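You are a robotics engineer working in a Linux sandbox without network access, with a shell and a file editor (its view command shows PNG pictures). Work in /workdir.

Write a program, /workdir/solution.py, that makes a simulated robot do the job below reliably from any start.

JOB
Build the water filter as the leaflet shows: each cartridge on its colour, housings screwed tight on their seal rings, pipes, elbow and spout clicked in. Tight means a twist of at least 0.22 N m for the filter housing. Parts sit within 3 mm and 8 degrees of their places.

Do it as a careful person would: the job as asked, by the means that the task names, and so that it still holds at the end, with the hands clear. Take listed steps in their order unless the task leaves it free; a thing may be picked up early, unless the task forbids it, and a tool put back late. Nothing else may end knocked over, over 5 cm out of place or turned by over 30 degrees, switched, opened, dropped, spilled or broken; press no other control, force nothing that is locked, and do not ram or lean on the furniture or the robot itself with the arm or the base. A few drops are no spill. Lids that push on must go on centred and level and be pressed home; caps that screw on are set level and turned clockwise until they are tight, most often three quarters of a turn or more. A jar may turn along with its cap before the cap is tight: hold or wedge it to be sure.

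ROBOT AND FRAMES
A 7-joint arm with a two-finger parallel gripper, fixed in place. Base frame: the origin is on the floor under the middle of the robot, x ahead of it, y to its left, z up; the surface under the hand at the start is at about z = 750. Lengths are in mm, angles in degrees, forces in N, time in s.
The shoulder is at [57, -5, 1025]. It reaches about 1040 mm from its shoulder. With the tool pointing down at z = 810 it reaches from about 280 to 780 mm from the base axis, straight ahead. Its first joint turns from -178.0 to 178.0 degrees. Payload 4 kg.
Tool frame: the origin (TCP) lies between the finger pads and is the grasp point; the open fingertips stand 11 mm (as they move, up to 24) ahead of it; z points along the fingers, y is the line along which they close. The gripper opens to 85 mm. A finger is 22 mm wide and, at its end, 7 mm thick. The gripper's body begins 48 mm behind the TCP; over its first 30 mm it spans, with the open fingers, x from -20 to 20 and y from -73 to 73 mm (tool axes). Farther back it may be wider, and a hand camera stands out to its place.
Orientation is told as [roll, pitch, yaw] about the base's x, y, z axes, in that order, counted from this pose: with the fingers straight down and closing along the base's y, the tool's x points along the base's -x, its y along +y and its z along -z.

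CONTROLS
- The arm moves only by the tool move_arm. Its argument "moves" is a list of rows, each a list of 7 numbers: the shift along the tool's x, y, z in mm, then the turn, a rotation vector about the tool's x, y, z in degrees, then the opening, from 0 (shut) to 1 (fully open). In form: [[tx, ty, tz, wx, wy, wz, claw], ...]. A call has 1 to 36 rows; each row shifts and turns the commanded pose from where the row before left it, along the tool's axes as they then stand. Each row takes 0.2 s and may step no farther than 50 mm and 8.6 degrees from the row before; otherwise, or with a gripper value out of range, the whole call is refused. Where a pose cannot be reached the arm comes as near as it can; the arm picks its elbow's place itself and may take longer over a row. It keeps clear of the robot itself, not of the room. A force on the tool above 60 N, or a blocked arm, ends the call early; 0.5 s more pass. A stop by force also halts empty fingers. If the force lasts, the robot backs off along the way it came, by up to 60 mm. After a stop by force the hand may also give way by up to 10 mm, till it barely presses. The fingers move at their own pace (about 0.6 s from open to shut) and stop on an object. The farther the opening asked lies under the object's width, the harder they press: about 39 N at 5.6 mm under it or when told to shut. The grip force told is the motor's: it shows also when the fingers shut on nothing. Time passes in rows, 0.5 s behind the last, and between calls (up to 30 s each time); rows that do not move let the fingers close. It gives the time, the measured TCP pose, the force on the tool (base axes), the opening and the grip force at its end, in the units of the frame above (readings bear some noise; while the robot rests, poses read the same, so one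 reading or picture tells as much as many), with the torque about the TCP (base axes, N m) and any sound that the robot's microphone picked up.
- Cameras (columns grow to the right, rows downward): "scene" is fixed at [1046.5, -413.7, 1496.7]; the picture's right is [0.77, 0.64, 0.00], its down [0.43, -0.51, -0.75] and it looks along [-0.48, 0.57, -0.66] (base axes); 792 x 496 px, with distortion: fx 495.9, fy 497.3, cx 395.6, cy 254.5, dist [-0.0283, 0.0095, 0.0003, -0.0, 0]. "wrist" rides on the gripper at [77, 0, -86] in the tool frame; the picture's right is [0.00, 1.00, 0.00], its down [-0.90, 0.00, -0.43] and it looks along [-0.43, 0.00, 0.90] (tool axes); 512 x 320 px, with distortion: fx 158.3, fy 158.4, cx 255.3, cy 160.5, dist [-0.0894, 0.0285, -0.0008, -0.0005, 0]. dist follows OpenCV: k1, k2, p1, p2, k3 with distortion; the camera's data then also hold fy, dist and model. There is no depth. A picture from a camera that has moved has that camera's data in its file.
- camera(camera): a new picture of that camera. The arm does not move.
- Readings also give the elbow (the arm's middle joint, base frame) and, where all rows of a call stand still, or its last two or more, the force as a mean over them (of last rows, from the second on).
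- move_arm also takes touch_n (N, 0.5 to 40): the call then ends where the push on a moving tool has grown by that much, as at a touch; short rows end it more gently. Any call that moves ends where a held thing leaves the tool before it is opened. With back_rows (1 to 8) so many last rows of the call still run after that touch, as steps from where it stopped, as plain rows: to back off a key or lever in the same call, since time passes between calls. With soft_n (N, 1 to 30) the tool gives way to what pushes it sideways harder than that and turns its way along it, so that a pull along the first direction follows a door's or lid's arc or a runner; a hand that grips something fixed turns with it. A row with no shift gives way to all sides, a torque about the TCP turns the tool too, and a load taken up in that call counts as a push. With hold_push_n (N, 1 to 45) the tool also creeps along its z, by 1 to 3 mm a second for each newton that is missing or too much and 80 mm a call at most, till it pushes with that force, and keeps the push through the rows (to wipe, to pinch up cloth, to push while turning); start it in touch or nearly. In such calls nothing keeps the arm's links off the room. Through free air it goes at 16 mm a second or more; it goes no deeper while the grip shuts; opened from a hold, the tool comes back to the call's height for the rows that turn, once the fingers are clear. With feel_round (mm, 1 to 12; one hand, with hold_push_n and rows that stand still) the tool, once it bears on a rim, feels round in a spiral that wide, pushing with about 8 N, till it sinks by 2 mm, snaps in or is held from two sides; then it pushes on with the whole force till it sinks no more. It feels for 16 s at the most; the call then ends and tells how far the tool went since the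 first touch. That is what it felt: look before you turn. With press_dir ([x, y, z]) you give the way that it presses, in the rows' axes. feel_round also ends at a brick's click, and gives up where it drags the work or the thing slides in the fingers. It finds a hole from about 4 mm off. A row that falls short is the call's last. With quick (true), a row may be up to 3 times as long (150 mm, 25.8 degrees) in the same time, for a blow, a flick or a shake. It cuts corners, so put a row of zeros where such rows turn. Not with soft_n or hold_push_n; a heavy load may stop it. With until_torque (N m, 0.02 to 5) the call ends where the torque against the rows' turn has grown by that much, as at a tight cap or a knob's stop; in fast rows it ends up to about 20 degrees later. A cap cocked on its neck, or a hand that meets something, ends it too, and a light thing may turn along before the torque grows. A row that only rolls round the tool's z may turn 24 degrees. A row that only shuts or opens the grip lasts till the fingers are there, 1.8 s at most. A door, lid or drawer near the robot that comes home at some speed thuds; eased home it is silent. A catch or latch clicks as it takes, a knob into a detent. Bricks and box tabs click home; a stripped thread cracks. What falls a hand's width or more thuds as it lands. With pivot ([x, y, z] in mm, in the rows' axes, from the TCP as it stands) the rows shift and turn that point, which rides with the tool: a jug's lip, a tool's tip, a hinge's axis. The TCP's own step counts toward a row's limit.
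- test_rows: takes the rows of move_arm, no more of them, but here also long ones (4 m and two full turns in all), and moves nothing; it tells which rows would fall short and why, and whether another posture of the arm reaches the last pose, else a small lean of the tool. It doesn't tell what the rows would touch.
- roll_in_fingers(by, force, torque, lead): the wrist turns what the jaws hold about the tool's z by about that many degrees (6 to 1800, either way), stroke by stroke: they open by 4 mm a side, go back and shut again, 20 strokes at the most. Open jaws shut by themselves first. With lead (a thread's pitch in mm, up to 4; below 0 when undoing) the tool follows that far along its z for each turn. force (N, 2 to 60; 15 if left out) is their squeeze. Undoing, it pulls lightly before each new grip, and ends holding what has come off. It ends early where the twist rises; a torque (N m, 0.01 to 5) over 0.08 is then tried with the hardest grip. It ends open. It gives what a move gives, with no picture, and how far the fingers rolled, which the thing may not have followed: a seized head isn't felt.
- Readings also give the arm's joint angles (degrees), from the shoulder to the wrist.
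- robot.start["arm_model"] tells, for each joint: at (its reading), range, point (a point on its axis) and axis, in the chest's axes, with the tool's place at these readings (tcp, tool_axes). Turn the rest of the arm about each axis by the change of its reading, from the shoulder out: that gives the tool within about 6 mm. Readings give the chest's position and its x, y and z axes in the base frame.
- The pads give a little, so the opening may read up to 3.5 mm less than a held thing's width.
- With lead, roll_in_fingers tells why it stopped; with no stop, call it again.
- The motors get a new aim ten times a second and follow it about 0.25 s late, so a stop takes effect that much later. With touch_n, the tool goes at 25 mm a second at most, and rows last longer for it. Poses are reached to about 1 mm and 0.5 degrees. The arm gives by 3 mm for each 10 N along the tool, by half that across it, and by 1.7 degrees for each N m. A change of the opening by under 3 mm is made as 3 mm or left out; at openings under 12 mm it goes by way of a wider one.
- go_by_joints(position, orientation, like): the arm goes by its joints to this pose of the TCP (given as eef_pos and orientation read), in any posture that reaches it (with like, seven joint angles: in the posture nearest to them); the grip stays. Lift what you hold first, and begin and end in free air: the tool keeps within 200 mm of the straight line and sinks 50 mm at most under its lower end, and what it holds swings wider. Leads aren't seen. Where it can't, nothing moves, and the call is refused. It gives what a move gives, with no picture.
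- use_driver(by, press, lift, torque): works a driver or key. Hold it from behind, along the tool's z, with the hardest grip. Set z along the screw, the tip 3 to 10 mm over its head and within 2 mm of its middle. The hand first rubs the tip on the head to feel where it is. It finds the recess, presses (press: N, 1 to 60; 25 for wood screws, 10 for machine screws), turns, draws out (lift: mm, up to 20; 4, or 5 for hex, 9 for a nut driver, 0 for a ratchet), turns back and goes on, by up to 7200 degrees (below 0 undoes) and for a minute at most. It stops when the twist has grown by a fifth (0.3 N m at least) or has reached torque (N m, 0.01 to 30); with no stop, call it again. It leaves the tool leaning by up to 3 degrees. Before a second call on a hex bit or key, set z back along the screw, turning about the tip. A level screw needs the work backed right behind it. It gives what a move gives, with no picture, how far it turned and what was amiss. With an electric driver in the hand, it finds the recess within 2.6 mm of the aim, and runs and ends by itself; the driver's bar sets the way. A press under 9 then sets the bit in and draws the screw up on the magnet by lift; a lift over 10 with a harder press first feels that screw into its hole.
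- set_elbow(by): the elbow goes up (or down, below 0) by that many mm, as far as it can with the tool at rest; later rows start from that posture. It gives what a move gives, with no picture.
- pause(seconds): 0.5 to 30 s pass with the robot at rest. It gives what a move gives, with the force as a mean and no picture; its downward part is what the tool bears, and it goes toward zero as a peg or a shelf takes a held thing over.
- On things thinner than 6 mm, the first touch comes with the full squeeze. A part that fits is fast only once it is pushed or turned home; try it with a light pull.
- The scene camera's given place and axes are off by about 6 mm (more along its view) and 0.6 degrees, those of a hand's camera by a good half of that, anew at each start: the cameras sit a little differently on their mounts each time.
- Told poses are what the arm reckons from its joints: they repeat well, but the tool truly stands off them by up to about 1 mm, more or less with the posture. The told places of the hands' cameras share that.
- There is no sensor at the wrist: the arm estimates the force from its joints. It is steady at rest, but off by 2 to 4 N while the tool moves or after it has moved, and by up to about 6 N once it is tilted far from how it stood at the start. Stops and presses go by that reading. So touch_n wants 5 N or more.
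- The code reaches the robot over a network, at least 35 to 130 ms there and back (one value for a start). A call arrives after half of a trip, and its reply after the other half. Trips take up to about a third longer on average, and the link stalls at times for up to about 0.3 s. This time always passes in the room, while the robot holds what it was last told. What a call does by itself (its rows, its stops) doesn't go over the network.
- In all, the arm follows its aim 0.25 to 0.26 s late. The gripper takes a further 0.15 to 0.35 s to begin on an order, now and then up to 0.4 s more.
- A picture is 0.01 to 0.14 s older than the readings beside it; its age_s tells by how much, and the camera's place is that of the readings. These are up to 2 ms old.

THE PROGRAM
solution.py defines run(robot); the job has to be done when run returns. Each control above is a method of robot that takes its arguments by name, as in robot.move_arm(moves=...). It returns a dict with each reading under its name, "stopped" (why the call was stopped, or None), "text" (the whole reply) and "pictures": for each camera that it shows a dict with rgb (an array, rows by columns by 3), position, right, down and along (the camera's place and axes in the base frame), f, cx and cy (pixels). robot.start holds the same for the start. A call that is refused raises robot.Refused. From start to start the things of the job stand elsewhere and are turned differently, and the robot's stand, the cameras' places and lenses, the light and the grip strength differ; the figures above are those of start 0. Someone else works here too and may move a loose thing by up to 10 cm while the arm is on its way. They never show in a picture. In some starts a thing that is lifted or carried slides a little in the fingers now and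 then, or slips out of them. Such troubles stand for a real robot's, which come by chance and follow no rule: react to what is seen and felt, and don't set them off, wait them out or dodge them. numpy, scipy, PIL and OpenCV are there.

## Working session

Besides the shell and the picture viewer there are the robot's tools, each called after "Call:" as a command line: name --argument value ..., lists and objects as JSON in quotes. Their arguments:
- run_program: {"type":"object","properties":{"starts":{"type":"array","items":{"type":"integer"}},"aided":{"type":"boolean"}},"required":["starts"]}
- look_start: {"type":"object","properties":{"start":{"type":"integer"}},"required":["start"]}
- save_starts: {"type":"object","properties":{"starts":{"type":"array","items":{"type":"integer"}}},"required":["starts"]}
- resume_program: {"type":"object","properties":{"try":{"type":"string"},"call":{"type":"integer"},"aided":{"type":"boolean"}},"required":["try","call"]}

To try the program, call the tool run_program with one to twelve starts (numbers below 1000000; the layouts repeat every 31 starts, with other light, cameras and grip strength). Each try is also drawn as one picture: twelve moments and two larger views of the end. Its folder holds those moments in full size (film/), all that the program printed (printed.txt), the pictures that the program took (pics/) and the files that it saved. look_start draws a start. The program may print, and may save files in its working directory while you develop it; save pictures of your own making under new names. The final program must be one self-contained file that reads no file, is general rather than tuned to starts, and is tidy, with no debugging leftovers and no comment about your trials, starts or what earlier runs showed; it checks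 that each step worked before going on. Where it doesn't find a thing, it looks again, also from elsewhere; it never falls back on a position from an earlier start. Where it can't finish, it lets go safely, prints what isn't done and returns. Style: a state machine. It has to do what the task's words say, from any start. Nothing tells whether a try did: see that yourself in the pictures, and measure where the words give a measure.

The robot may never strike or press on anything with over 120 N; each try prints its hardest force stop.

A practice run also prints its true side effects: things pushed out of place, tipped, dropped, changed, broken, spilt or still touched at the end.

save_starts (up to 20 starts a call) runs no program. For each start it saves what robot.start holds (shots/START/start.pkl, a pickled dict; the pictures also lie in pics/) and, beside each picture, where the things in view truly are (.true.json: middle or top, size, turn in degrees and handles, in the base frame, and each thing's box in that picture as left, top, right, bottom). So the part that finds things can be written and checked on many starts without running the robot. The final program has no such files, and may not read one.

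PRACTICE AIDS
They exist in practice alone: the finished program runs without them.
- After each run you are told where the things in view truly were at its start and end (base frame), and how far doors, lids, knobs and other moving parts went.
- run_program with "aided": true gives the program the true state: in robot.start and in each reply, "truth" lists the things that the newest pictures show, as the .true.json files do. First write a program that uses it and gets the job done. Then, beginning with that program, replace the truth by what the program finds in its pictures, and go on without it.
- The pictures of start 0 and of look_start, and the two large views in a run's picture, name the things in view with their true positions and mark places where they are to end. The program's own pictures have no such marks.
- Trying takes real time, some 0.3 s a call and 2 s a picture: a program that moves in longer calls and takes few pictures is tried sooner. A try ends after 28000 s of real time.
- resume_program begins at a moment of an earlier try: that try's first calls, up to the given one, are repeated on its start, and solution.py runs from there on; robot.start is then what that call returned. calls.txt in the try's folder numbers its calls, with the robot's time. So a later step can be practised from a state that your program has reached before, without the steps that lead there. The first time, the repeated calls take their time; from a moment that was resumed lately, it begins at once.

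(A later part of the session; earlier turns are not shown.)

```bash
cd /workdir; cat src/g_kinds.py src/i_plan.py
```

```text
# ---------------------------------------------------------------------------------------------- kinds of parts

Grasp = namedtuple('Grasp', 'pose width opening cost')  # pose: the tool in the part's frame
Handle = namedtuple('Handle', 'point axis width endwise cost', defaults=[False, 0.0])  # a rod, to be pinched across or by its ends
Rest = namedtuple('Rest', 'orientation period')  # a way to lie, and the yaw after which that looks the same


def pinches(closing, width, lows, tilts, depths=(11,), at=(0, 0), play=10.0, cost=0.0):
    """Grasps on an upright line of a part, closing along the bearing `closing`.

    The pads touch the line from a height in `lows` upward and pass it by one of `depths`; the tool leans by one of
    `tilts` from straight down.
    """
    across, side = heading(closing), heading(closing + 90)
    grasps = {}
    for low, tilt, depth, roll in product(lows, tilts, depths, (1, -1)):
        sine, cosine = np.sin(np.radians(abs(tilt))), np.cos(np.radians(tilt))
        ahead = min(depth - 11 * cosine, 12 * sine)
        entry = max(-ahead * sine / max(cosine, 1e-3), (ahead * cosine - 11) / max(sine, 1e-3))
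        toward = side if tilt >= 0 else -side
        approach = sine * toward - cosine * Z
        tip = np.array([*at, low - entry]) + ahead * toward
        tool = pose(np.array([np.cross(roll * across, approach), roll * across, approach]).T, tip - fingertip(width) * approach)
        grasps[low, tilt, round(ahead), roll] = Grasp(tool, width, width + play, cost + 0.25 * max(0, 9 - depth))
    return list(grasps.values())


def prods(width, point, line=0, tilts=(0, 10, -10, 20, -20, 30, -30)):
    """Ways to bear on a point from above with the lowest edges of the fingertips, which run along the bearing `line`."""
    tools = [pointing(point, line + side, tilt) @ shift(11 * np.sign(tilt), 0, -fingertip(width)) for side in (90, -90) for tilt in tilts]
    return [Grasp(tool, width, width + 6 * (width > 0), 0.0) for tool in tools]


@dataclass(eq=False)
class Kind:
    name: str
    shape: Shape
    count: int
    twins: list  # turns that leave the part looking the same
    rests: list
    grasps: list
    pushes: tuple = ()  # ways to press the part home
    handles: tuple = ()
    swivels: bool = False  # it can be turned in its socket

    def __post_init__(self):
        self.round = len(self.twins) > 2
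        self.grasps = self.fitting(self.grasps)

    def fitting(self, grasps):
        """The grasps in which the open fingers clear the part."""
        return [grasp for grasp in grasps
                if box_distance(finger_boxes(grasp.opening), apply(inverse(grasp.pose), self.shape.skin)).min() > 1.5]

    def squared(self, T):
        """Of a part's twin poses, the one nearest to its listed way of lying."""
        if self.round:
            return T @ turn(Z, np.degrees(np.arctan2(-T[2, 0], T[2, 1])))
        return max((T @ twin for twin in self.twins), key=lambda each: each[2, 1])

    def nearest_rest(self, T):
        return max(self.rests, key=lambda rest: rest.orientation[2, :3] @ T[2, :3])

    def lying(self, T, floor):
        """The pose in which the part comes to rest when it is let go at T."""
        T = self.squared(T)
        orientation = pose(T[:3, :3]) @ aligning(self.nearest_rest(T).orientation[2, :3], T[2, :3])
        return shift(*apply(T, self.shape.middle)[:2], 0) @ resting(self.shape, orientation, floor)

    def grasps_for(self, T, skews):
        """The standard grasps, and those on the handles that suit the way the part lies, skewed about the handles' axes."""
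        grasps, down = [], -T[2, :3]
        for handle, sense, skew in product(self.handles, (1, -1), skews):
            if abs(down @ handle.axis) < 0.75 and not (skew and handle.endwise):
                level = unit(np.cross(down, handle.axis))
                line = sense * (level if handle.endwise else np.array(handle.axis, float))
                under = unit(down - line * (down @ line)) if not handle.endwise else unit(np.cross(handle.axis, level))
                frame = pose(np.array([np.cross(under, line), under, line]).T, handle.point) @ turn(Z, skew)
                for tilt, depth in product((35, 45, 60, 75, 90)[:5 if sense > 0 else 4], (3.5, 6.5) if skew else DEPTHS[:2]):
                    half = min(11, depth / max(np.sin(np.radians(2 * tilt)), 1e-3))
                    pinched = pinches(0, handle.width, (-half,), (tilt,), (depth,), play=8 if skew else 10, cost=handle.cost + 0.8 + abs(skew) / 20)
                    grasps += [grasp._replace(pose=frame @ grasp.pose) for grasp in pinched if grasp.pose[1, 0] < 0.3]
        return self.grasps + self.fitting(grasps)


def turns(count):
    return [turn(Z, 360 * k / count) for k in range(count)]


UPRIGHT = np.eye(4)
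LEANS = np.arange(0, 91, 15)
BOTH_WAYS = np.arange(-90, 91, 15)
DEPTHS = (4.5, 6.5, 11)
RING_WALL = (26.65, 0)
PLAIN, SKEWED = (0,), (0, 7, -7, 14, -14, 25, -25)

PIPES = Kind('pipe', PIPE, 2, turns(2), [Rest(UPRIGHT, 180), Rest(turn(X, 90), 360)],
             pinches(0, 56, (19,), LEANS, DEPTHS) + pinches(90, 15.8, (19,), (-30, -15, 0, 15, 30), at=(20, 0), cost=5),
             prods(33, (0, 0, 37)),
             [Handle((0, 0, 23), X, 56, True)] + [Handle((x, 0, 10), Z, 15.8) for x in (-20, 20)]
             + [Handle((x, 0, 18.5), Z, 37, True) for x in (-20, 20)])
ELBOWS = Kind('elbow', ELBOW, 1, turns(1), [Rest(turn(X, 90), 360), Rest(turn(X, -90), 360), Rest(UPRIGHT, 360)],
              pinches(90, 15.8, (19,), (-45, -30, -15, 0, 15, 30, 45))
              + pinches(0, 36.9, (20,), BOTH_WAYS, DEPTHS, at=(-10.5, 0), cost=0.3),
              [push for line in (0, 45, 90, 135) for push in prods(0, (0, 0, 37), line)],
              [Handle((0, 0, 9), Z, 15.8), Handle((0, 0, 15), Z, 15.8), Handle((-21, 0, 29), X, 15),
               Handle((0, 0, 18.5), Z, 37, True), Handle((-10.5, 0, 29), X, 36.9, True)], swivels=True)
SPOUTS = Kind('spout', SPOUT, 1, turns(1), [Rest(turn(Y, 92.4), 360), Rest(turn(Y, -92.4), 360), Rest(UPRIGHT, 360)],
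              pinches(90, 18.5, (20,), BOTH_WAYS, DEPTHS)
              + pinches(90, 10, (60,), BOTH_WAYS, DEPTHS, play=14, cost=0.5) + pinches(90, 10, (80,), BOTH_WAYS, DEPTHS, play=14, cost=1)
              + pinches(0, 10, (80, 100), BOTH_WAYS, play=14, cost=1),
              [grasp._replace(width=0) for closing in range(0, 180, 30) for grasp in pinches(closing, 10, (43,), BOTH_WAYS, play=14)],
              [Handle((0, 0, 25), Z, 18.5)] + [Handle((0, 0, z), Z, 10) for z in (60, 90)]
              + [Handle(np.add(a, b) / 2, unit(np.subtract(b, a)), width, cost=width / 2.5)
                 for a, b, width in zip(HOOK, HOOK[1:], (13, 14, 10, 17, 16, 11))],
              swivels=True)
RINGS = Kind('seal ring', RING, 3, turns(24), [Rest(UPRIGHT, 1)],
             pinches(0, 6.8, (0.7,), (0,), at=RING_WALL, play=14)
             + pinches(0, 6.8, (1.3,), (0,), at=RING_WALL, play=14, cost=0.5)
             + pinches(0, 6.8, (2.0,), (-12, 12), (6,), at=RING_WALL, play=14, cost=2),
             prods(0, (32.2, 0, 13), 0, (0, 10, -10, 20, -20)) + prods(0, (25.6, 0, 13), 90, (10, -10)) + prods(0, (26.3, 0, 13), 90, (20, -20)))
CARTRIDGES = [Kind(name, shape, 1, turns(24) + [shift(0, 0, 100) @ turn(X, 180) @ twin for twin in turns(24)],
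                   [Rest(UPRIGHT, 1), Rest(turn(X, 90), 180)],
                   pinches(0, 38.6, (75,), LEANS, play=14) + pinches(0, 38.6, (45,), (75, 90), play=14)
                   + pinches(0, 38.6, (75,), (45, 60, 90), (4,)) + pinches(0, 38.6, (45,), (90,), (4,)))
              for name, shape in (('sediment cartridge', SEDIMENT), ('carbon cartridge', CARBON), ('mineral cartridge', MINERAL))]
HOUSINGS = Kind('housing', HOUSING, 3, turns(24), [Rest(UPRIGHT, 1), Rest(turn(X, 90), 360)],
                pinches(0, 33.8, (113,), (0, 10, 20), play=14) + pinches(0, 33.8, (115,), (30, 38, 45, 52, 60), play=14)
                + pinches(0, 53.6, (60,), (60, 75, 90), (5, 11), play=12, cost=1))
KINDS = [HOUSINGS, *CARTRIDGES, RINGS, PIPES, ELBOWS, SPOUTS]


# ---------------------------------------------------------------------------------------------- planning

SAFE_Z = TRAY_Z + 145  # the hand and its load travel above this height, and so above every loose part
STAND_OFF = 45.0       # the hand comes at a grasp along its fingers from this far
HORIZON = 20.0         # gaps wider than this count as free
REGRASP = 3.0          # the cost of putting a part down and taking one anew
DETOUR = 16.0          # the cost taken for the rest of a way that is not worked out yet

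Load = namedtuple('Load', 'shape pose width')  # pose: the part in the tool frame
Place = namedtuple('Place', 'pose rise seat', defaults=[20.0, False])  # rise: how far the way up from it must be free
Hold = namedtuple('Hold', 'cost twin')
Route = namedtuple('Route', 'cost place')
Stroke = namedtuple('Stroke', 'cost grasp tools')
Transfer = namedtuple('Transfer', 'cost thing grasp twin place')
NO_HOLD, NO_ROUTE, NO_TRANSFER = Hold(np.inf, None), Route(np.inf, None), Transfer(np.inf, None, None, None, None)


class Room:
    """The free space round the hand and its load."""

    def __init__(self, scene, kinematics, *without):
        self.scene, self.kinematics = scene, kinematics
        self.points = scene.obstacles(*without)

    def hand_gap(self, tool, width):
        """How much room the hand has to spare; negative if it is too near to something."""
        boxes = hand_boxes(width)
        corners = apply(tool, box_corners(boxes))
        gaps = (corners[..., 2] - self.scene.floor(corners)).min(1)
        if (gaps > BOX_MARGINS).all():
            near = apply(inverse(tool), self.points[self.points[:, 2] > corners[..., 2].min() - HORIZON])
            near = near[((near > boxes[:, 0].min(0) - HORIZON) & (near < boxes[:, 1].max(0) + HORIZON)).all(1)]
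            gaps = np.minimum(gaps, box_distance(boxes, near))
        return min((gaps - BOX_MARGINS).min(), HORIZON)

    def part_gap(self, shape, T):
        near = self.points[np.linalg.norm(self.points - apply(T, shape.middle), axis=1) < shape.reach + HORIZON]
        return min(shape.distance(apply(inverse(T), near)).min(), HORIZON) if len(near) else HORIZON

    def above(self, tool, width, load=None, extra=0.0):
        """The pose raised to the travelling height, and drawn in if it is then out of reach."""
        points = box_corners(hand_boxes(width)).reshape(-1, 3)
        if load:
            points = np.vstack([points, apply(load.pose, load.shape.skin[::5])])
        return self.kinematics.within_reach(raised(tool, max(0.0, SAFE_Z - apply(tool, points)[:, 2].min()) + extra))

    def overhead(self, tool, width, load=None):
        """The same, but raised further where something tall is near."""
        for extra in range(0, 240, 15):
            high = self.above(tool, width, load, extra)
            if self.hand_gap(high, width) > 10 and not (load and self.part_gap(load.shape, high @ load.pose) < 8):
                return high
        raise Trouble('there is no free way')

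    def access(self, shape, tool, grasp, rise):
        """The cost of taking or leaving a part with the tool there: open along the fingers, and upward with the part."""
        gap = self.hand_gap(tool, grasp.opening)
        if gap < 0:
            return np.inf
        back, lifted = backed(tool, STAND_OFF), raised(tool, rise)
        high_back, high = self.above(back, grasp.opening), self.above(lifted, grasp.width)
        if self.kinematics.solve(high_back, back, tool, lifted, high) is None:
            return np.inf
        way_in = [tool] + straight(tool, back, 23) + straight(back, raised(high_back, 40), 30)
        own = np.vstack([apply(inverse(T) @ tool @ inverse(grasp.pose), shape.skin[::3]) for T in way_in])
        if (box_distance(hand_boxes(grasp.opening), own[own[:, 2] < fingertip(grasp.opening)]) < OWN_MARGINS).any():
            return np.inf
        for T in straight(tool, back, 23) + straight(back, high_back) + straight(tool, lifted, 35) + straight(lifted, high):
            gap = min(gap, self.hand_gap(T, grasp.opening))
            if gap < 0:
                return np.inf
        return 1.5 * float(ramp(gap, 4, 0))

    def hold(self, kind, place, grasp, twins=None):
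        """The cheapest of the twin ways to hold a part at a place by a grasp; one that swivels fits its seat any way round."""
        options, twins = [], [(twin, 0.0) for twin in twins or kind.twins]
        if place.seat and kind.swivels:
            twins += [(turn(Z, yaw), REGRASP + abs(yaw) / 120) for yaw in range(-165, 181, 15) if yaw]
        for twin, extra in twins:
            tool = place.pose @ twin @ grasp.pose
            stretch = self.kinematics.stretch(np.array([tool, raised(tool, place.rise)])).max()
            lean = angle_between(tool[:3, 2], -Z)
            joints = self.kinematics.solve(tool) if lean < 70 and stretch < self.kinematics.span else None
            if joints is not None:
                strain = ramp(stretch, self.kinematics.span - 25, self.kinematics.span) + abs(joints[0, 2]) / 60
                options.append(Hold(extra + (lean / 45) ** 2 + 0.7 * (joints[0, 6] / 160) ** 2 + strain, twin))
        best = NO_HOLD
        for cost, twin in sorted(options, key=lambda option: option.cost):
            if cost < best.cost:
                cost += self.access(kind.shape, place.pose @ twin @ grasp.pose, grasp, place.rise)
                best = Hold(cost, twin) if cost < best.cost else best
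        return best

    def free_spots(self, kind, count, away_from=None):
        """The roomiest places, well apart, where a part can be put down."""
        spots = self.scene.ground
        spots = spots[(np.abs(np.hypot(*spots[:, :2].T) - 540) < 180)]
        if away_from is not None:
            spots = spots[np.linalg.norm(spots[:, :2] - away_from[:2], axis=1) > 190]
        tall = self.points[self.points[:, 2] > TRAY_Z + 12]
        room = np.minimum(KDTree(tall[:, :2]).query(spots[:, :2])[0], 140)
        flat = KDTree(self.points[:, :2]).query(spots[:, :2])[0]
        room = np.where(flat > min(kind.shape.reach + 6, 45), room + 0.2 * np.minimum(flat, 80), 0)
        chosen = []
        while len(chosen) < count and room.size and room.max() > 50:
            chosen.append(spots[room.argmax()])
            room[np.linalg.norm(spots - chosen[-1], axis=1) < 90] = 0
        return chosen

    def parking_places(self, kind, T, count, away_from=None):
        """Places to put down a part that is now turned like T: each as it will come to rest, and as it is held now.

        A round part that lies can also be stood up.
        """
        rest = kind.nearest_rest(T)
        as_held = rest.orientation @ aligning(T[2, :3], rest.orientation[2, :3])
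        ways = [[turn(Z, yaw) @ rest.orientation, turn(Z, yaw) @ as_held] for yaw in np.arange(0, rest.period, 45)]
        if kind.round and rest.orientation is not UPRIGHT:
            ways.append([UPRIGHT])
        stops = [[Place(shift(*spot[:2], 0) @ resting(kind.shape, orientation, spot[2] + 2 * k)) for k, orientation in enumerate(way)]
                 for spot, way in product(self.free_spots(kind, count, away_from), ways)]
        return [stop for stop in stops if self.part_gap(kind.shape, stop[0].pose) > 4]


class Planner:
    """Chooses the next transfer that brings a part nearer to its goal: directly, by way of a new grasp, or after
    another part has been moved out of the way."""

    def __init__(self, scene, kinematics):
        self.scene, self.kinematics = scene, kinematics
        self.failed = []  # (kind, grasp) of picks that went wrong

    def room(self, *without):
        return Room(self.scene, self.kinematics, *without)

    def doubt(self, kind, grasp):
        return 2.5 * sum(kind is other and np.abs(untwist(inverse(bad.pose) @ grasp.pose)).max() < 8 for other, bad in self.failed)

    @staticmethod
    def lift(kind):
        """How far a part goes straight up to come free of what it stands in."""
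        return 40.0 if kind is SPOUTS else 20.0

    def starts(self, thing, grasps, *without):
        """How each grasp can take the part where it is."""
        room, place = self.room(thing, *without), Place(thing.pose, self.lift(thing.kind))
        return [room.hold(thing.kind, place, grasp) for grasp in grasps]

    def ease(self, thing):
        return min(hold.cost + grasp.cost for grasp, hold in zip(thing.kind.grasps, self.starts(thing, thing.kind.grasps)))

    def cheapest(self, thing, grasps, starts, routes):
        options = [Transfer(hold.cost + grasp.cost + route.cost + self.doubt(thing.kind, grasp), thing, grasp, hold.twin, route.place)
                   for grasp, hold, route in zip(grasps, starts, routes) if np.isfinite(hold.cost + route.cost)]
        return min(options, key=lambda transfer: transfer.cost, default=NO_TRANSFER)

    @staticmethod
    def route(room, kind, place, grasp, onward=0.0):
        cost, twin = room.hold(kind, place, grasp)
        return NO_ROUTE if twin is None else Route(cost + onward, place._replace(pose=place.pose @ twin))

    def by_way_of(self, room, kind, grasps, routes, stops, usable, limit=np.inf):
        """The routes, bettered for the usable grasps by leaving the part at a stop and taking it anew.

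        A stop lists the place where the part comes to rest, then any others at which it may be let go for that.
        """
        better = list(routes)
        takers = sorted(zip(kind.grasps, routes), key=lambda pair: pair[0].cost + pair[1].cost)
        for stop in stops:
            onward = limit
            for grasp, route in takers:
                if grasp.cost + route.cost < onward:
                    onward = min(onward, room.hold(kind, stop[0], grasp).cost + grasp.cost + route.cost)
            for i, (k, place) in product(usable, enumerate(stop)):
                if onward + REGRASP + k < better[i].cost:
                    better[i] = min(better[i], self.route(room, kind, place, grasps[i], onward + REGRASP + k), key=lambda r: r.cost)
        return better

    def aside(self, thing, away_from):
        """The transfer that takes a part to a free spot."""
        room, grasps = self.room(thing), thing.kind.grasps_for(thing.pose, PLAIN)
        starts = self.starts(thing, grasps)
        usable = [i for i, hold in enumerate(starts) if hold.twin is not None]
        stops = room.parking_places(thing.kind, thing.pose, 2, away_from)
        routes = self.by_way_of(room, thing.kind, grasps, [NO_ROUTE] * len(grasps), stops, usable, 0.0)
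        return self.cheapest(thing, grasps, starts, routes)

    def neighbours(self, thing, point):
        """The other loose parts, from the nearest to a point onward."""
        return sorted((other for other in self.scene.things if other is not thing and not other.mounted),
                      key=lambda other: np.linalg.norm(other.middle[:2] - point[:2]))

    def plan(self, thing, goal, skews=PLAIN):
        kind, room, grasps = thing.kind, self.room(thing), thing.kind.grasps_for(thing.pose, skews)
        routes = [self.route(room, kind, goal, grasp) for grasp in kind.grasps] + [NO_ROUTE] * (len(grasps) - len(kind.grasps))
        for other, height in product(self.neighbours(thing, goal.pose[:3, 3]), np.linspace(0, goal.rise, 3)):
            gap = kind.shape.distance(apply(inverse(raised(goal.pose, height)), other.skin)).min()
            if gap < (120 if all(route is NO_ROUTE for route in routes) else 1):
                return self.aside(other, goal.pose[:3, 3])
        starts = self.starts(thing, grasps)
        best = self.cheapest(thing, grasps, starts, routes)
        if best.cost > (REGRASP + 2) * (2 if kind.swivels else 1):
            usable = [i for i, hold in enumerate(starts) if hold.twin is not None]
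            parked = self.by_way_of(room, kind, grasps, routes, room.parking_places(kind, thing.pose, 3), usable, DETOUR)
            best = self.cheapest(thing, grasps, starts, parked)
        best = self.after_clearing(thing, grasps, routes, best)
        return self.plan(thing, goal, SKEWED) if best is NO_TRANSFER and skews is PLAIN else best

    def push(self, thing, home, twins):
        """The best way to press a part home, and the tool's pose once it is there."""
        room = self.room(thing)
        options = [(room.hold(thing.kind, Place(home), push, twins), push) for push in thing.kind.pushes]
        hold, push = min(options, key=lambda option: option[0].cost)
        if hold.twin is None:
            raise Trouble(f'the {thing.kind.name} cannot be pressed')
        return push, home @ hold.twin @ push.pose

    def swivel(self, thing, angle):
        """The grasp, and the tool's poses, that turn a seated part by as much of an angle as one stroke can."""
        room, best = self.room(thing), Stroke(np.inf, None, None)
        for grasp, whole in product(thing.kind.grasps_for(thing.pose, SKEWED), (angle, angle - 360 * np.sign(angle))):
            cost = grasp.cost + abs(whole) / 120
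            if cost < best.cost:
                cost += room.hold(thing.kind, Place(thing.pose, 0.0), grasp).cost
            if cost < best.cost:
                tools = [thing.pose @ turn(Z, part) @ grasp.pose for part in np.linspace(0, whole, 2 + int(abs(whole) / 6))]
                free = list(takewhile(lambda T: self.kinematics.solve(tools[0], T) is not None and room.hand_gap(T, grasp.width) > 0, tools))
                while len(free) > 1 and np.isinf(room.access(thing.kind.shape, free[-1], grasp, 0.0)):
                    free.pop()
                left = abs(whole) * (len(tools) - len(free)) / (len(tools) - 1)
                cost += (left > 0) * (REGRASP + left / 15)
                best = Stroke(cost, grasp, free) if len(free) > 1 and cost < best.cost else best
        if best.grasp is None:
            raise Trouble(f'the {thing.kind.name} cannot be turned')
        return best

    def after_clearing(self, thing, grasps, routes, best):
        """The first move of a cheaper plan that takes neighbours out of the way, if there is one."""
        if best.cost < REGRASP:
            return best
        near, routes = self.neighbours(thing, thing.middle)[:4], [route._replace(cost=min(route.cost, DETOUR)) for route in routes]

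        def cost_without(*group):
            return self.cheapest(thing, grasps, self.starts(thing, grasps, *group), routes).cost

        ideal, plain = cost_without(*near), cost_without()
        for group in (group for size in (1, 2, 3) for group in combinations(near, size)):
            if ideal + REGRASP * len(group) < min(best.cost, plain):
                cost = cost_without(*group) + REGRASP * (len(group) - 1)
                if cost + REGRASP < min(best.cost, plain):
                    clearing = min((self.aside(other, thing.middle) for other in group), key=lambda transfer: transfer.cost)
                    best = min(best, clearing._replace(cost=cost + clearing.cost), key=lambda transfer: transfer.cost)
        return best
```

```bash
cd /workdir; cat src/k_machine.py
```

```text
# ---------------------------------------------------------------------------------------------- the job

LIGHT_PUSH, HELD_PUSH, FIRM_PUSH = 9.0, 24.0, 36.0
TIGHT, TIGHT_ENOUGH = 0.4, 0.3  # N m; the twist that a housing is screwed to, and the least that counts
PITCH, STROKE_STEP = 3.0, 7.5
CAP_WIDTH, CAP_GRIP = 33.8, 114.0  # the height of the fingertips on the cap leaves the housing's dome free
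MOST_TROUBLES, MOST_TRANSFERS = 8, 14

# Heights of a part's foot over the base's: where it ends, where the hand takes it, where it counts as entered and where
# it meets its seat; its free way above; and how it is held out. A ring is held out with its far side dipped.
Seating = namedtuple('Seating', 'home release entered rim rise poise', defaults=[UPRIGHT])
PLUGGED = Seating(38.3, 38.3, 45.0, SOCKET_TOP, 27.0)
SLIPPED_ON = Seating(DECK, NECK_TOP + 0.5, NECK_TOP + 3.5, NECK_TOP + 3, 20.0, about((*RING_WALL, 0), turn(Y, -3)) @ shift(-0.4, 0, 0))
LOWERED_IN = Seating(DECK, DECK, DECK + 7, NECK_TOP, 35.0)
SCREWED_ON = Seating(40.5, 49.6, 51.4, NECK_TOP, 98.0)
Step = namedtuple('Step', 'kind at seating')

RETRY_OFFSETS = ((0, 0), (2.2, 0), (-2.2, 0), (0, 2), (0, -2), (4.5, 0), (-4.5, 0))  # along and across the line of sight

# The slack of a part's pose in the fingers, and the slides (along x, along z, about y) from which it is sought.
# A picture tells little of how the shiny spout tilts toward the camera.
HELD, HELD_SHINY = (0.8, 0.4, 0.8, 1.5, 2.2, 3.0), (0.6, 0.4, 0.6, 1.5, 0.3, 3.0)
FALLEN, SLID = (0.4, 0.4, 4, 0.3, 0.3, 0.3), (6, 1, 6, 5, 15, 5)
SLIDES = ((0, 0, 0), (5, 0, 0), (-5, 0, 0), (0, 5, 0), (0, 10, 0), (0, 0, 12), (0, 0, -12), (0, 0, 25), (0, 0, -25))


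class State(Enum):
    FIND_KIT = auto()
    SURVEY = auto()
    NEXT_STEP = auto()
    LOCATE = auto()
    PLAN = auto()
    PICK = auto()
    CARRY = auto()
    SEAT = auto()
    SET_DOWN = auto()
    CHECK = auto()
    PRESS = auto()
    SWIVEL = auto()
    SCREW = auto()
    INSPECT = auto()
    RECOVER = auto()
    GIVE_UP = auto()
    END = auto()


class Builder:
    """The state machine: each state is the method of its name and returns the next state."""

    def __init__(self, robot):
        self.robot = robot
        self.arm, self.scene = Arm(robot), Scene()
        self.eye = Eye(self.arm)
        self.mover = Mover(self.arm, self.eye, self.scene)
        self.planner = Planner(self.scene, self.arm.kinematics)
        self.steps, self.done = None, []  # the steps that are left, and (step, part) for those that are done
        self.part = self.transfer = self.origin = self.grip = None
        self.views = []
        self.troubles = self.transfers = self.inspections = 0
        self.pressed = False

    def run(self):
        state = State.FIND_KIT
        while state is not State.END:
            try:
                state = getattr(self, state.name.lower())()
            except (Trouble, self.robot.Refused) as trouble:
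                print(f'{state.name}: {trouble}')
                self.troubles += 1
                state = State.END if state is State.GIVE_UP else State.GIVE_UP if self.troubles > MOST_TROUBLES else State.RECOVER

    @property
    def step(self):
        return self.steps[0]

    def seat_pose(self, step, height):
        return self.scene.base @ shift(*step.at, height)

    def offset(self, step, T):
        """How far a part's pose is from its place: a shift and a rotation vector."""
        home = self.seat_pose(step, step.seating.home)
        return min((untwist(inverse(home) @ T @ twin) for twin in step.kind.twins), key=lambda miss: np.linalg.norm(miss[3:]))

    def entered(self, step, T):
        """Whether a part with this pose stands in its seat, home or not."""
        miss, lean = self.offset(step, T), angle_between(T[:3, 2], Z)
        if step.kind is RINGS:
            return np.hypot(*miss[:2]) < 4 and lean < 25 and miss[2] + DECK < NECK_TOP + 4
        return np.hypot(*miss[:2]) < 4 and lean < 12 and miss[2] + step.seating.home < step.seating.entered + 3.5

    def count_attempt(self, weight=1):
        self.transfers += weight
        if self.transfers > MOST_TRANSFERS:
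            self.troubles = MOST_TROUBLES
            raise Trouble(f'the {self.step.kind.name} has been tried too often')

    # ------------------------------------------------------------------ finding things

    def find_kit(self):
        """Find the base, set the hand camera right by it, and read the order of the cartridges off its necks."""
        arm, scene, mover = self.arm, self.scene, self.mover
        overview = View(self.robot.camera(camera='scene')['pictures']['scene'], [])
        fit = scene.locate_base([overview], (450, 0), 750)
        radial = bearing(fit.pose[:3, 3] if fit.support > LIKELY else arm.tool[:3, 3])
        high = pointing(430 * heading(radial) + 1100 * Z, radial)
        mover.require(arm.go_by_joints(high, arm.kinematics.solve(high)[0]))
        views = [self.eye.look()]
        if fit.support < LIKELY or self.troubles:
            for side in (-50, 50, 0):
                mover.travel(turn(Z, side) @ high)
                views.append(self.eye.look())
            fit = scene.locate_base(views, (450, 0), 750)
        scene.base = fit.pose
        scene.locate_surroundings(views + [overview])
        deck = apply(scene.base, (0, 0, DECK))
        self.views = [mover.look_at(deck, 225, azimuth=azimuth, leans=leans)
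                      for azimuth, leans in ((115, [0]), (0, [0]), (0, [35, 25, 15]), (-110, [0]), (-110, [-20]))]
        scene.base = scene.locate_base(self.views, deck, 120).pose
        self.views += self.sweep()
        scene.base = self.eye.calibrate(self.views, on_tray(scene.base))
        if scene.refit_base(self.views[:5]).support < SURE:
            raise Trouble('the base is not found')
        scene.locate_surroundings(self.views)
        scene.map_ground(self.views)
        self.steps = ([Step(PIPES, at, PLUGGED) for at in PIPE_SEATS] + [Step(ELBOWS, INLET, PLUGGED)]
                      + [Step(RINGS, at, SLIPPED_ON) for at in NECKS]
                      + [Step(kind, at, LOWERED_IN) for kind, at in zip(scene.neck_colours(self.views[:5]), NECKS)]
                      + [Step(HOUSINGS, at, SCREWED_ON) for at in NECKS] + [Step(SPOUTS, OUTLET, PLUGGED)])
        self.find_parts()
        return State.NEXT_STEP

    def sweep(self, xs=(-340, -170, 0, 170, 340), ys=(-80, 90), height=300):
        """Views of the tray from a grid of places above it."""
        places = [(x, y, 0) for k, x in enumerate(xs) for y in ys[::(-1) ** k]]
        return [self.mover.look_at(apply(self.scene.tray, place), height) for place in places]

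    def find_parts(self):
        """Find the parts that are not yet mounted, from further places if need be; one may already stand in its seat."""
        scene, self.part = self.scene, None
        known = [thing for thing in scene.things if not thing.mounted and not scene.over_base(thing.middle)]
        fits = [scene.measure(thing, self.views) for thing in known]
        scene.things = ([thing for thing in scene.things if thing.mounted]
                        + [Thing(thing.kind, fit.pose) for thing, fit in zip(known, fits) if fit.proof > DOUBTFUL])
        if self.transfers and scene.missing(self.step.kind):
            step = self.step
            fit = max((self.seen_at_seat(step, Thing(step.kind, self.seat_pose(step, DECK) @ turn(Z, yaw)), self.views)
                       for yaw in range(0, 360 if step.kind.swivels else 1, 45)), key=lambda each: each.support)
            if fit.support > LIKELY:
                scene.things.append(Thing(step.kind, fit.pose))
        scene.find_missing(self.views, scene.tray[:3, 3], 600, slants=[0])
        if any(scene.missing(kind) for kind in KINDS):
            self.views += self.sweep((480, 255, 85, -85, -255, -480), (-150, 0, 200), 250)
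            scene.find_missing(self.views, scene.tray[:3, 3], 600, least=DOUBTFUL)

    def survey(self):
        """Find the base and the loose parts anew; look from further places if one is missing."""
        scene = self.scene
        self.arm.set_opening(FULL_WIDTH)
        self.views = self.sweep()
        fit = scene.refit_base(self.views)
        if fit.support < LIKELY:
            fit = max(fit, scene.locate_base(self.views, scene.tray[:3, 3], 500), key=lambda each: each.support)
        scene.move_base(fit.pose)
        self.find_parts()
        if self.steps and not scene.loose(self.step.kind):
            self.troubles += 2
            raise Trouble(f'no {self.step.kind.name} is found')
        return State.NEXT_STEP

    def next_step(self):
        if not self.steps:
            return State.INSPECT
        loose = self.scene.loose(self.step.kind)
        if not loose:
            return State.SURVEY
        home = self.seat_pose(self.step, 0)[:2, 3]
        at_seat = [thing for thing in loose if np.linalg.norm(thing.pose[:2, 3] - home) < 25]
        self.part = min(at_seat or loose, key=self.planner.ease)
        return State.CHECK if self.entered(self.step, self.part.pose) else State.LOCATE

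    def locate(self):
        """Measure the step's part closely, and see whether the parts round it are still where they were."""
        scene, part = self.scene, self.part
        self.arm.set_opening(FULL_WIDTH)
        centre = part.middle
        self.views = [self.mover.look_at(np.r_[centre[:2], TRAY_Z], aside=aside, height=250) for aside in (80, -80)]
        lost = []
        for thing in [thing for thing in scene.things if not thing.mounted and np.linalg.norm(thing.middle - centre) < 260]:
            fit = scene.measure(thing, self.views)
            if fit.support > LIKELY:
                thing.pose = fit.pose
            elif thing is part or (fit.support < 0.25 and fit.sought > 40):
                lost.append(thing)
        scene.things = [thing for thing in scene.things if thing not in lost]
        for thing in lost:
            scene.find_missing(self.views, thing.middle, 170, [thing.kind], least=DOUBTFUL if thing is part else LIKELY)
        if any(scene.missing(thing.kind) for thing in lost):
            raise Trouble(f'a {lost[0].kind.name} is no longer where it was')
        self.part = min(scene.loose(part.kind), key=lambda thing: np.linalg.norm(thing.middle - centre))
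        return State.PLAN if np.linalg.norm(self.part.middle - centre) < 40 else State.NEXT_STEP

    # ------------------------------------------------------------------ moving a part

    def plan(self):
        self.count_attempt()
        seating = self.step.seating
        self.transfer = self.planner.plan(self.part, Place(self.seat_pose(self.step, seating.release), seating.rise, True))
        if self.transfer is NO_TRANSFER:
            raise Trouble(f'the {self.step.kind.name} cannot be taken')
        return State.PICK

    def pick(self):
        """Look once more from just before the part, then take it and lift it."""
        arm, scene, mover = self.arm, self.scene, self.mover
        _, thing, grasp, twin, _ = self.transfer
        arm.set_opening(grasp.opening)
        planned = thing.pose @ twin @ grasp.pose
        mover.travel(backed(planned, STAND_OFF))
        view = self.eye.look()
        fit = scene.measure(thing, self.views + [view], square=False)
        near = scene.refit(Thing(thing.kind, fit.pose), [view], (0.7, 0.7, 0.5, 1, 1, 1), (3, 2), thing)
        if near.support < 0.33 and near.sought > 15:
            self.troubles += 1
            return State.LOCATE
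        thing.pose = fit.pose @ twin
        tool = thing.pose @ grasp.pose
        if self.planner.room(thing).hand_gap(tool, grasp.opening) < -1:
            self.views.append(view)
            return State.PLAN
        try:
            mover.close_on(thing, grasp, tool)
            self.origin = Place(thing.pose)
            if not mover.lift(self.planner.lift(thing.kind)):
                raise Trouble(f'the {thing.kind.name} holds fast')
        except Trouble:
            self.planner.failed.append((thing.kind, grasp))
            raise
        self.grip, self.pressed, arm.sounds = mover.load.pose, False, ''
        return State.CARRY

    def fit_load(self, view, grip, slack=None, **options):
        slack = slack or (HELD_SHINY if self.mover.carried.kind is SPOUTS else HELD)
        pads = view.tool @ shift(0, 0, fingertip(view.width) - 6)
        return fit_pose(self.mover.load.shape, view.tool @ grip, [view], slack, frame=pads, **options)

    def slid_grip(self, view):
        """The best fit of the part if it has slid in the fingers."""
        guess = view.tool @ self.grip
        fallen = [fit_pose(self.mover.load.shape, raised(guess, -drop), [view], FALLEN, NEAR) for drop in (6, 12, 18, 26)]
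        turned = [self.fit_load(view, self.grip, SLID, nudge=np.array([x, 0, z, 0, tilt, 0])) for x, z, tilt in SLIDES]
        return max(fallen + turned, key=lambda each: each.support)

    def examine_load(self, certainty=0.8):
        """Measure how the part sits in the fingers; a change is believed if the picture supports it that well.

        A slide must show again from higher up, before another background.
        """
        mover, view = self.mover, self.eye.look()
        mover.require(True)
        fit = self.fit_load(view, self.grip, reaches=NEAR)

        def believed():
            return fit.support > certainty and np.linalg.norm((fit.pose - view.tool @ self.grip)[:3, 3]) < 3.5 / certainty ** 2

        if fit.support < 0.8 or not believed():
            slid = self.slid_grip(view)
            if slid.support > max(fit.support + 0.15, certainty):
                grip = inverse(view.tool) @ slid.pose
                mover.lift(30)
                view = self.eye.look()
                fit, again = (self.fit_load(view, each, reaches=NEAR) for each in (self.grip, grip))
                if again.support > max(fit.support + 0.1, certainty - 0.1):
                    fit, self.grip = again, inverse(view.tool) @ again.pose
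                    mover.load = mover.load._replace(pose=self.grip)
        if believed():
            mover.load = mover.load._replace(pose=inverse(view.tool) @ fit.pose)
        mover.carried.pose = view.tool @ mover.load.pose
        return view

    def goal_tool(self):
        place = self.transfer.place
        return place.pose @ (self.step.seating.poise if place.seat else UPRIGHT) @ inverse(self.mover.load.pose)

    def align(self, height, offset=(0, 0)):
        """Look at the part and the base together, and bring the part over its seat at a height above its goal."""
        scene, place = self.scene, self.transfer.place
        fit = scene.refit_base([self.examine_load()])
        if fit.support < 0.22 and fit.sought > 25:
            raise Trouble('the base is no longer where it was')
        if fit.support > LIKELY:
            self.transfer = self.transfer._replace(place=place._replace(pose=fit.pose @ inverse(scene.base) @ place.pose))
            scene.move_base(fit.pose)
        self.check_room()
        sight = bearing(place.pose[:3, 3] - (self.arm.tool @ self.eye.mount)[:3, 3])
        self.mover.require(self.arm.move(shift(apply(turn(Z, sight), (*offset, height))) @ self.goal_tool(), 7, rest=1, touch_n=9))

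    def check_room(self):
        if self.mover.room().hand_gap(self.goal_tool(), self.arm.width) < -2.5:
            raise Trouble('the part sits too badly in the fingers')

    def carry(self):
        place = self.transfer.place
        self.examine_load(0.55)
        self.grip = self.mover.load.pose
        self.check_room()
        self.mover.travel(raised(self.goal_tool(), place.rise))
        return State.SEAT if place.seat else State.SET_DOWN

    def set_down(self):
        """Lower the part until it touches, and let it go."""
        arm, mover = self.arm, self.mover
        self.examine_load(0.65)
        goal = self.goal_tool()
        mover.require(arm.move(raised(goal, 8), touch_n=8))
        free = arm.settle()
        arm.sink(goal, free, 3.5, -8)
        arm.unload(free)
        mover.require(True)
        thing = mover.carried
        mover.let_go()
        thing.pose = thing.kind.lying(thing.pose, self.scene.floor(thing.middle))
        return State.LOCATE

    # ------------------------------------------------------------------ seating a part

    def seat(self):
        """Bring the part into its seat and let it go; where it does not go in, try again a little to the side."""
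        arm, mover, seating = self.arm, self.mover, self.step.seating
        rim = seating.rim - seating.release
        if seating is SCREWED_ON:
            self.align(seating.rise - 4)
            mover.require(arm.move(raised(self.goal_tool(), rim + 15), 10, touch_n=9))
        self.align(rim + 9)
        for offset in RETRY_OFFSETS:
            self.align(rim + 3.5, offset)
            goal, free = self.goal_tool(), arm.settle()
            seated = self.lower_in(goal, free)
            arm.unload(free)
            if seated or not mover.holds() or not mover.lift(goal[2, 3] + rim + 9 - arm.aim[2, 3]):
                mover.let_go()
                return State.CHECK
        raise Trouble(f'the {self.step.kind.name} does not go into its seat')

    def lower_in(self, goal, free):
        """Lower the part, rocking it under a light push where it binds, until it rests in its seat or clicks in."""
        arm, seating = self.arm, self.step.seating
        push, entered = LIGHT_PUSH if seating is PLUGGED else LIGHT_PUSH / 2, seating.entered - seating.release
        for radius in (1.2, 1.8):
            if not arm.sink(goal, free, push, entered) and self.mover.holds():
                arm.rock((arm.tool @ self.mover.load.pose)[:3, 3], radius)
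        if not arm.sink(goal, free, push, entered):
            return False
        if arm.sink(goal, free, 4.5, 1.5 if seating is PLUGGED else -5) and 'snap' not in arm.sounds and arm.force[2] - free[2] < 4:
            return False  # nothing resists: the part has gone past its seat
        if seating is PLUGGED and 'snap' not in arm.sounds:
            arm.sink(goal, free, HELD_PUSH, -3)
        return True

    def seen_at_seat(self, step, part, views):
        """The best fit of a part that stands upright in its seat, at any of the heights that it can have there."""
        seating, yaw = step.seating, self.offset(step, part.pose)[5] if step.kind.swivels else 0.0
        heights = np.arange(seating.home, seating.rim + 2, 4.5)
        slack = (1.0, 1.0, 2, 8, 8, 1) if step.kind is RINGS else (0.3, 0.3, 2, 1.2, 1.2, 10 if step.kind.swivels else 1)
        poses = [self.seat_pose(step, height) @ turn(Z, yaw + more) for height in heights for more in (0, -15, 15)[:1 + 2 * step.kind.swivels]]
        fits = [self.scene.refit(Thing(step.kind, T), views, slack, NEAR, part, T) for T in poses]
        return max(fits, key=lambda fit: fit.support)

    def look_at_seat(self, step, first=()):
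        seat, height = self.seat_pose(step, DECK)[:3, 3], 290 if step.kind is SPOUTS else 225
        views = list(first) + [self.mover.look_at(seat, height, aside=aside) for aside in (90, -90)[len(first):]]
        fit = self.scene.refit_base(views)
        if fit.support > LIKELY:
            self.scene.move_base(fit.pose)
        return views

    def check(self):
        """See that the part is in its seat, and what it still needs."""
        step, part, arm = self.step, self.part, self.arm
        here = [self.eye.look()] if np.linalg.norm(arm.tool[:3, 3] - part.middle) < 160 else []
        self.views = self.look_at_seat(step, here)
        fit = self.seen_at_seat(step, part, self.views)
        part.pose, miss = fit.pose, self.offset(step, fit.pose)
        if fit.support < DOUBTFUL or not self.entered(step, fit.pose):
            raise Trouble(f'the {step.kind.name} is not in its seat')
        if step.seating is SCREWED_ON:
            return State.SCREW
        if step.seating is SLIPPED_ON and (miss[2] > 4.5 or np.hypot(*miss[3:5]) > 10):
            return State.PRESS
        if step.seating is PLUGGED and 'snap' not in arm.sounds and not (self.pressed and miss[2] < 2.2):
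            return State.PRESS
        if step.kind.swivels and abs(miss[5]) > 3:
            return State.SWIVEL
        return self.step_done()

    def step_done(self):
        self.part.pose, self.part.mounted = self.seat_pose(self.step, self.step.seating.home), True
        self.done.append((self.steps.pop(0), self.part))
        self.troubles = self.transfers = 0
        self.planner.failed.clear()
        self.arm.sounds = ''
        return State.NEXT_STEP

    def upright_at_home(self):
        yaw = self.offset(self.step, self.part.pose)[5] if self.step.kind.swivels else 0.0
        return self.seat_pose(self.step, self.step.seating.home) @ turn(Z, yaw)

    def press(self):
        """Push a plug home with the fingertips, or wipe a ring off the rim of its neck on the side where it hangs."""
        arm, mover, plug = self.arm, self.mover, self.step.seating is PLUGGED
        self.count_attempt(3 if plug else 2)
        home, twins = self.upright_at_home(), self.part.kind.twins
        high_side = bearing(-self.part.pose[:3, 2])
        if not plug:
            twins = [turn(Z, high_side + more - bearing(home[:3, 0])) for more in (0, 12, -12)]
        push, goal = self.planner.push(self.part, home, twins)
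        inward = shift(0 * X if plug else -4 * heading(high_side))
        above = inward @ raised(goal, 12)
        arm.set_opening(push.opening)
        mover.travel(backed(above, STAND_OFF))
        mover.require(arm.move(above, 12, touch_n=9))
        arm.set_opening(push.width)
        free = arm.settle()
        if plug:
            arm.move(goal, 4, touch_n=7)
        else:
            arm.move(inward @ raised(goal, 5.5), 3, rest=1, touch_n=9)
            arm.move(shift(0.4 * inward[:3, 3] / 4) @ raised(goal, 4.5), 1, rest=1)
        arm.sink(goal, free, FIRM_PUSH if plug else LIGHT_PUSH, -6 if plug else -1)
        self.pressed = arm.force[2] - free[2] > FIRM_PUSH
        arm.unload(free)
        arm.set_opening(push.opening)
        mover.require(arm.rise(5 if plug else 15) and arm.move(backed(arm.tool, STAND_OFF), 15))
        return State.CHECK

    def swivel(self):
        """Turn the part in its socket to point the way that the leaflet shows."""
        arm, mover, part = self.arm, self.mover, self.part
        self.count_attempt(2)
        part.pose = self.upright_at_home()
        _, grasp, tools = self.planner.swivel(part, -self.offset(self.step, part.pose)[5])
        arm.set_opening(grasp.opening)
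        mover.travel(backed(tools[0], STAND_OFF))
        mover.close_on(part, grasp, tools[0])
        arm.follow(tools[1:], rest=1, touch_n=15)
        mover.let_go()
        return State.CHECK

    def stroke(self):
        """Tool poses on the cap of the tight housing, in steps of a clockwise stroke; the tool leans if it has to."""
        room, centre = self.planner.room(self.part), self.seat_pose(self.step, SCREWED_ON.home + CAP_GRIP)[:3, 3]

        def free(T):
            return room.hand_gap(T, CAP_WIDTH + 12) > 0 and self.arm.kinematics.solve(T, raised(T, 20)) is not None

        for lean in (0, 8, 15, 22, 30):
            grip = shift(0, 0, 11 * np.sin(np.radians(lean))) @ backed(pointing((0, 0, 0), 0, lean), fingertip(CAP_WIDTH))
            left, right = (list(takewhile(free, [shift(centre) @ turn(Z, bearing(centre) + side * angle) @ grip
                                                 for angle in np.arange(0, 128, STROKE_STEP)])) for side in (1, -1))
            if len(left) + len(right) > 16:
                return left[::-1] + right[1:]
        raise Trouble('the housing cannot be reached')

    def tighten(self):
        """Wind the arm up against the cap in small steps with the hardest grip; tells whether the cap takes the twist."""
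        arm = self.arm
        free = arm.torque[2]
        arm.set_opening(0)
        for _ in range(12):
            if arm.torque[2] - free < TIGHT:
                arm.move(about(self.part.pose[:3, 3], turn(Z, -0.4)) @ arm.aim, rest=2)
        held = arm.torque[2]
        arm.set_opening(CAP_WIDTH + 12)
        return held - arm.torque[2] > TIGHT_ENOUGH

    def screw(self):
        """Turn the housing clockwise, stroke by stroke and following its thread down, until it takes the twist."""
        arm, mover, step = self.arm, self.mover, self.step
        self.count_attempt(3)
        arc, height, tight = self.stroke(), max(self.offset(step, self.part.pose)[2], 0.0), False
        quick = angle_between(arc[0][:3, 2], -Z) < 1
        pace = 3 if quick else 1
        arc, descent = arc[::pace], PITCH * STROKE_STEP * pace / 360
        arm.set_opening(CAP_WIDTH + 12)
        mover.travel(raised(arc[0], height + 20))
        arm.settle()
        mover.require(arm.move(raised(arc[0], height), 7, touch_n=9))
        for _ in range(3 + 200 // (pace * len(arc))):
            arm.set_opening(CAP_WIDTH - 2.8)  # a grip that slips before the thread can suffer
            if arm.width < CAP_WIDTH - 1.8 or arm.width > CAP_WIDTH + 3.5:
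                arm.set_opening(CAP_WIDTH + 12)
                raise Trouble('the fingers did not close on the cap')
            heights = np.maximum(height - descent * np.arange(len(arc)), 0)
            stopped = not arm.follow([raised(T, h) for T, h in zip(arc, heights)][1:], until_torque=TIGHT, quick=quick)
            arm.set_opening(CAP_WIDTH + 12)
            reached = int(np.argmin([np.linalg.norm(untwist(inverse(T) @ arm.tool)[3:]) for T in arc]))
            height = heights[reached]
            tight = (stopped or height == 0) and self.tighten()
            if tight:
                break
            mover.require(arm.follow([raised(T, height) for T in arc[reached::-1]], quick=quick))
        mover.require(arm.rise(35, step=12))
        fit = self.seen_at_seat(step, self.part, self.look_at_seat(step))
        self.part.pose = fit.pose
        if fit.support < DOUBTFUL:
            raise Trouble('the housing is not on its neck')
        return self.step_done() if tight and self.offset(step, fit.pose)[2] < 2.8 else State.SCREW

    # ------------------------------------------------------------------ ending

    def inspect(self):
        """See that the parts that show are still as they should be, and take the hand clear."""
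        self.arm.set_opening(FULL_WIDTH)
        for at in (INLET, OUTLET):
            step, part = next((step, part) for step, part in self.done if step.at == at)
            fit = self.seen_at_seat(step, part, self.look_at_seat(step))
            miss = self.offset(step, fit.pose)
            if fit.support < DOUBTFUL or abs(miss[5]) > 5 or miss[2] > 3:
                self.inspections += 1
                self.done.remove((step, part))
                self.steps.append(step)
                self.part, part.pose, part.mounted, self.pressed = part, fit.pose, False, False
                return State.CHECK if self.inspections < 4 else State.GIVE_UP
        self.mover.travel(self.mover.viewpoint(self.scene.base[:3, 3], 380))
        print('The water filter is built.')
        return State.END

    def recover(self):
        """Put down what the hand holds, get clear of the parts and look at everything anew."""
        arm, mover = self.arm, self.mover
        if mover.holds() and mover.lift(max(25.0, self.goal_tool()[2, 3] + self.transfer.place.rise - arm.aim[2, 3])):
            self.transfer = self.transfer._replace(place=self.origin)
            mover.travel(raised(self.goal_tool(), self.origin.rise))
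            self.set_down()
        elif mover.holds():
            mover.let_go()
        else:
            mover.carried = mover.load = None
            arm.move(backed(arm.tool, 25), 10)
        return State.FIND_KIT if self.steps is None else State.SURVEY

    def give_up(self):
        names = ['everything'] if self.steps is None else [step.kind.name for step in self.steps] or ['the last inspection']
        print('Not done: ' + ', '.join(names))
        self.recover()
        self.mover.travel(self.mover.room().overhead(self.arm.tool, self.arm.width))
        return State.END


def run(robot):
    Builder(robot).run()
```

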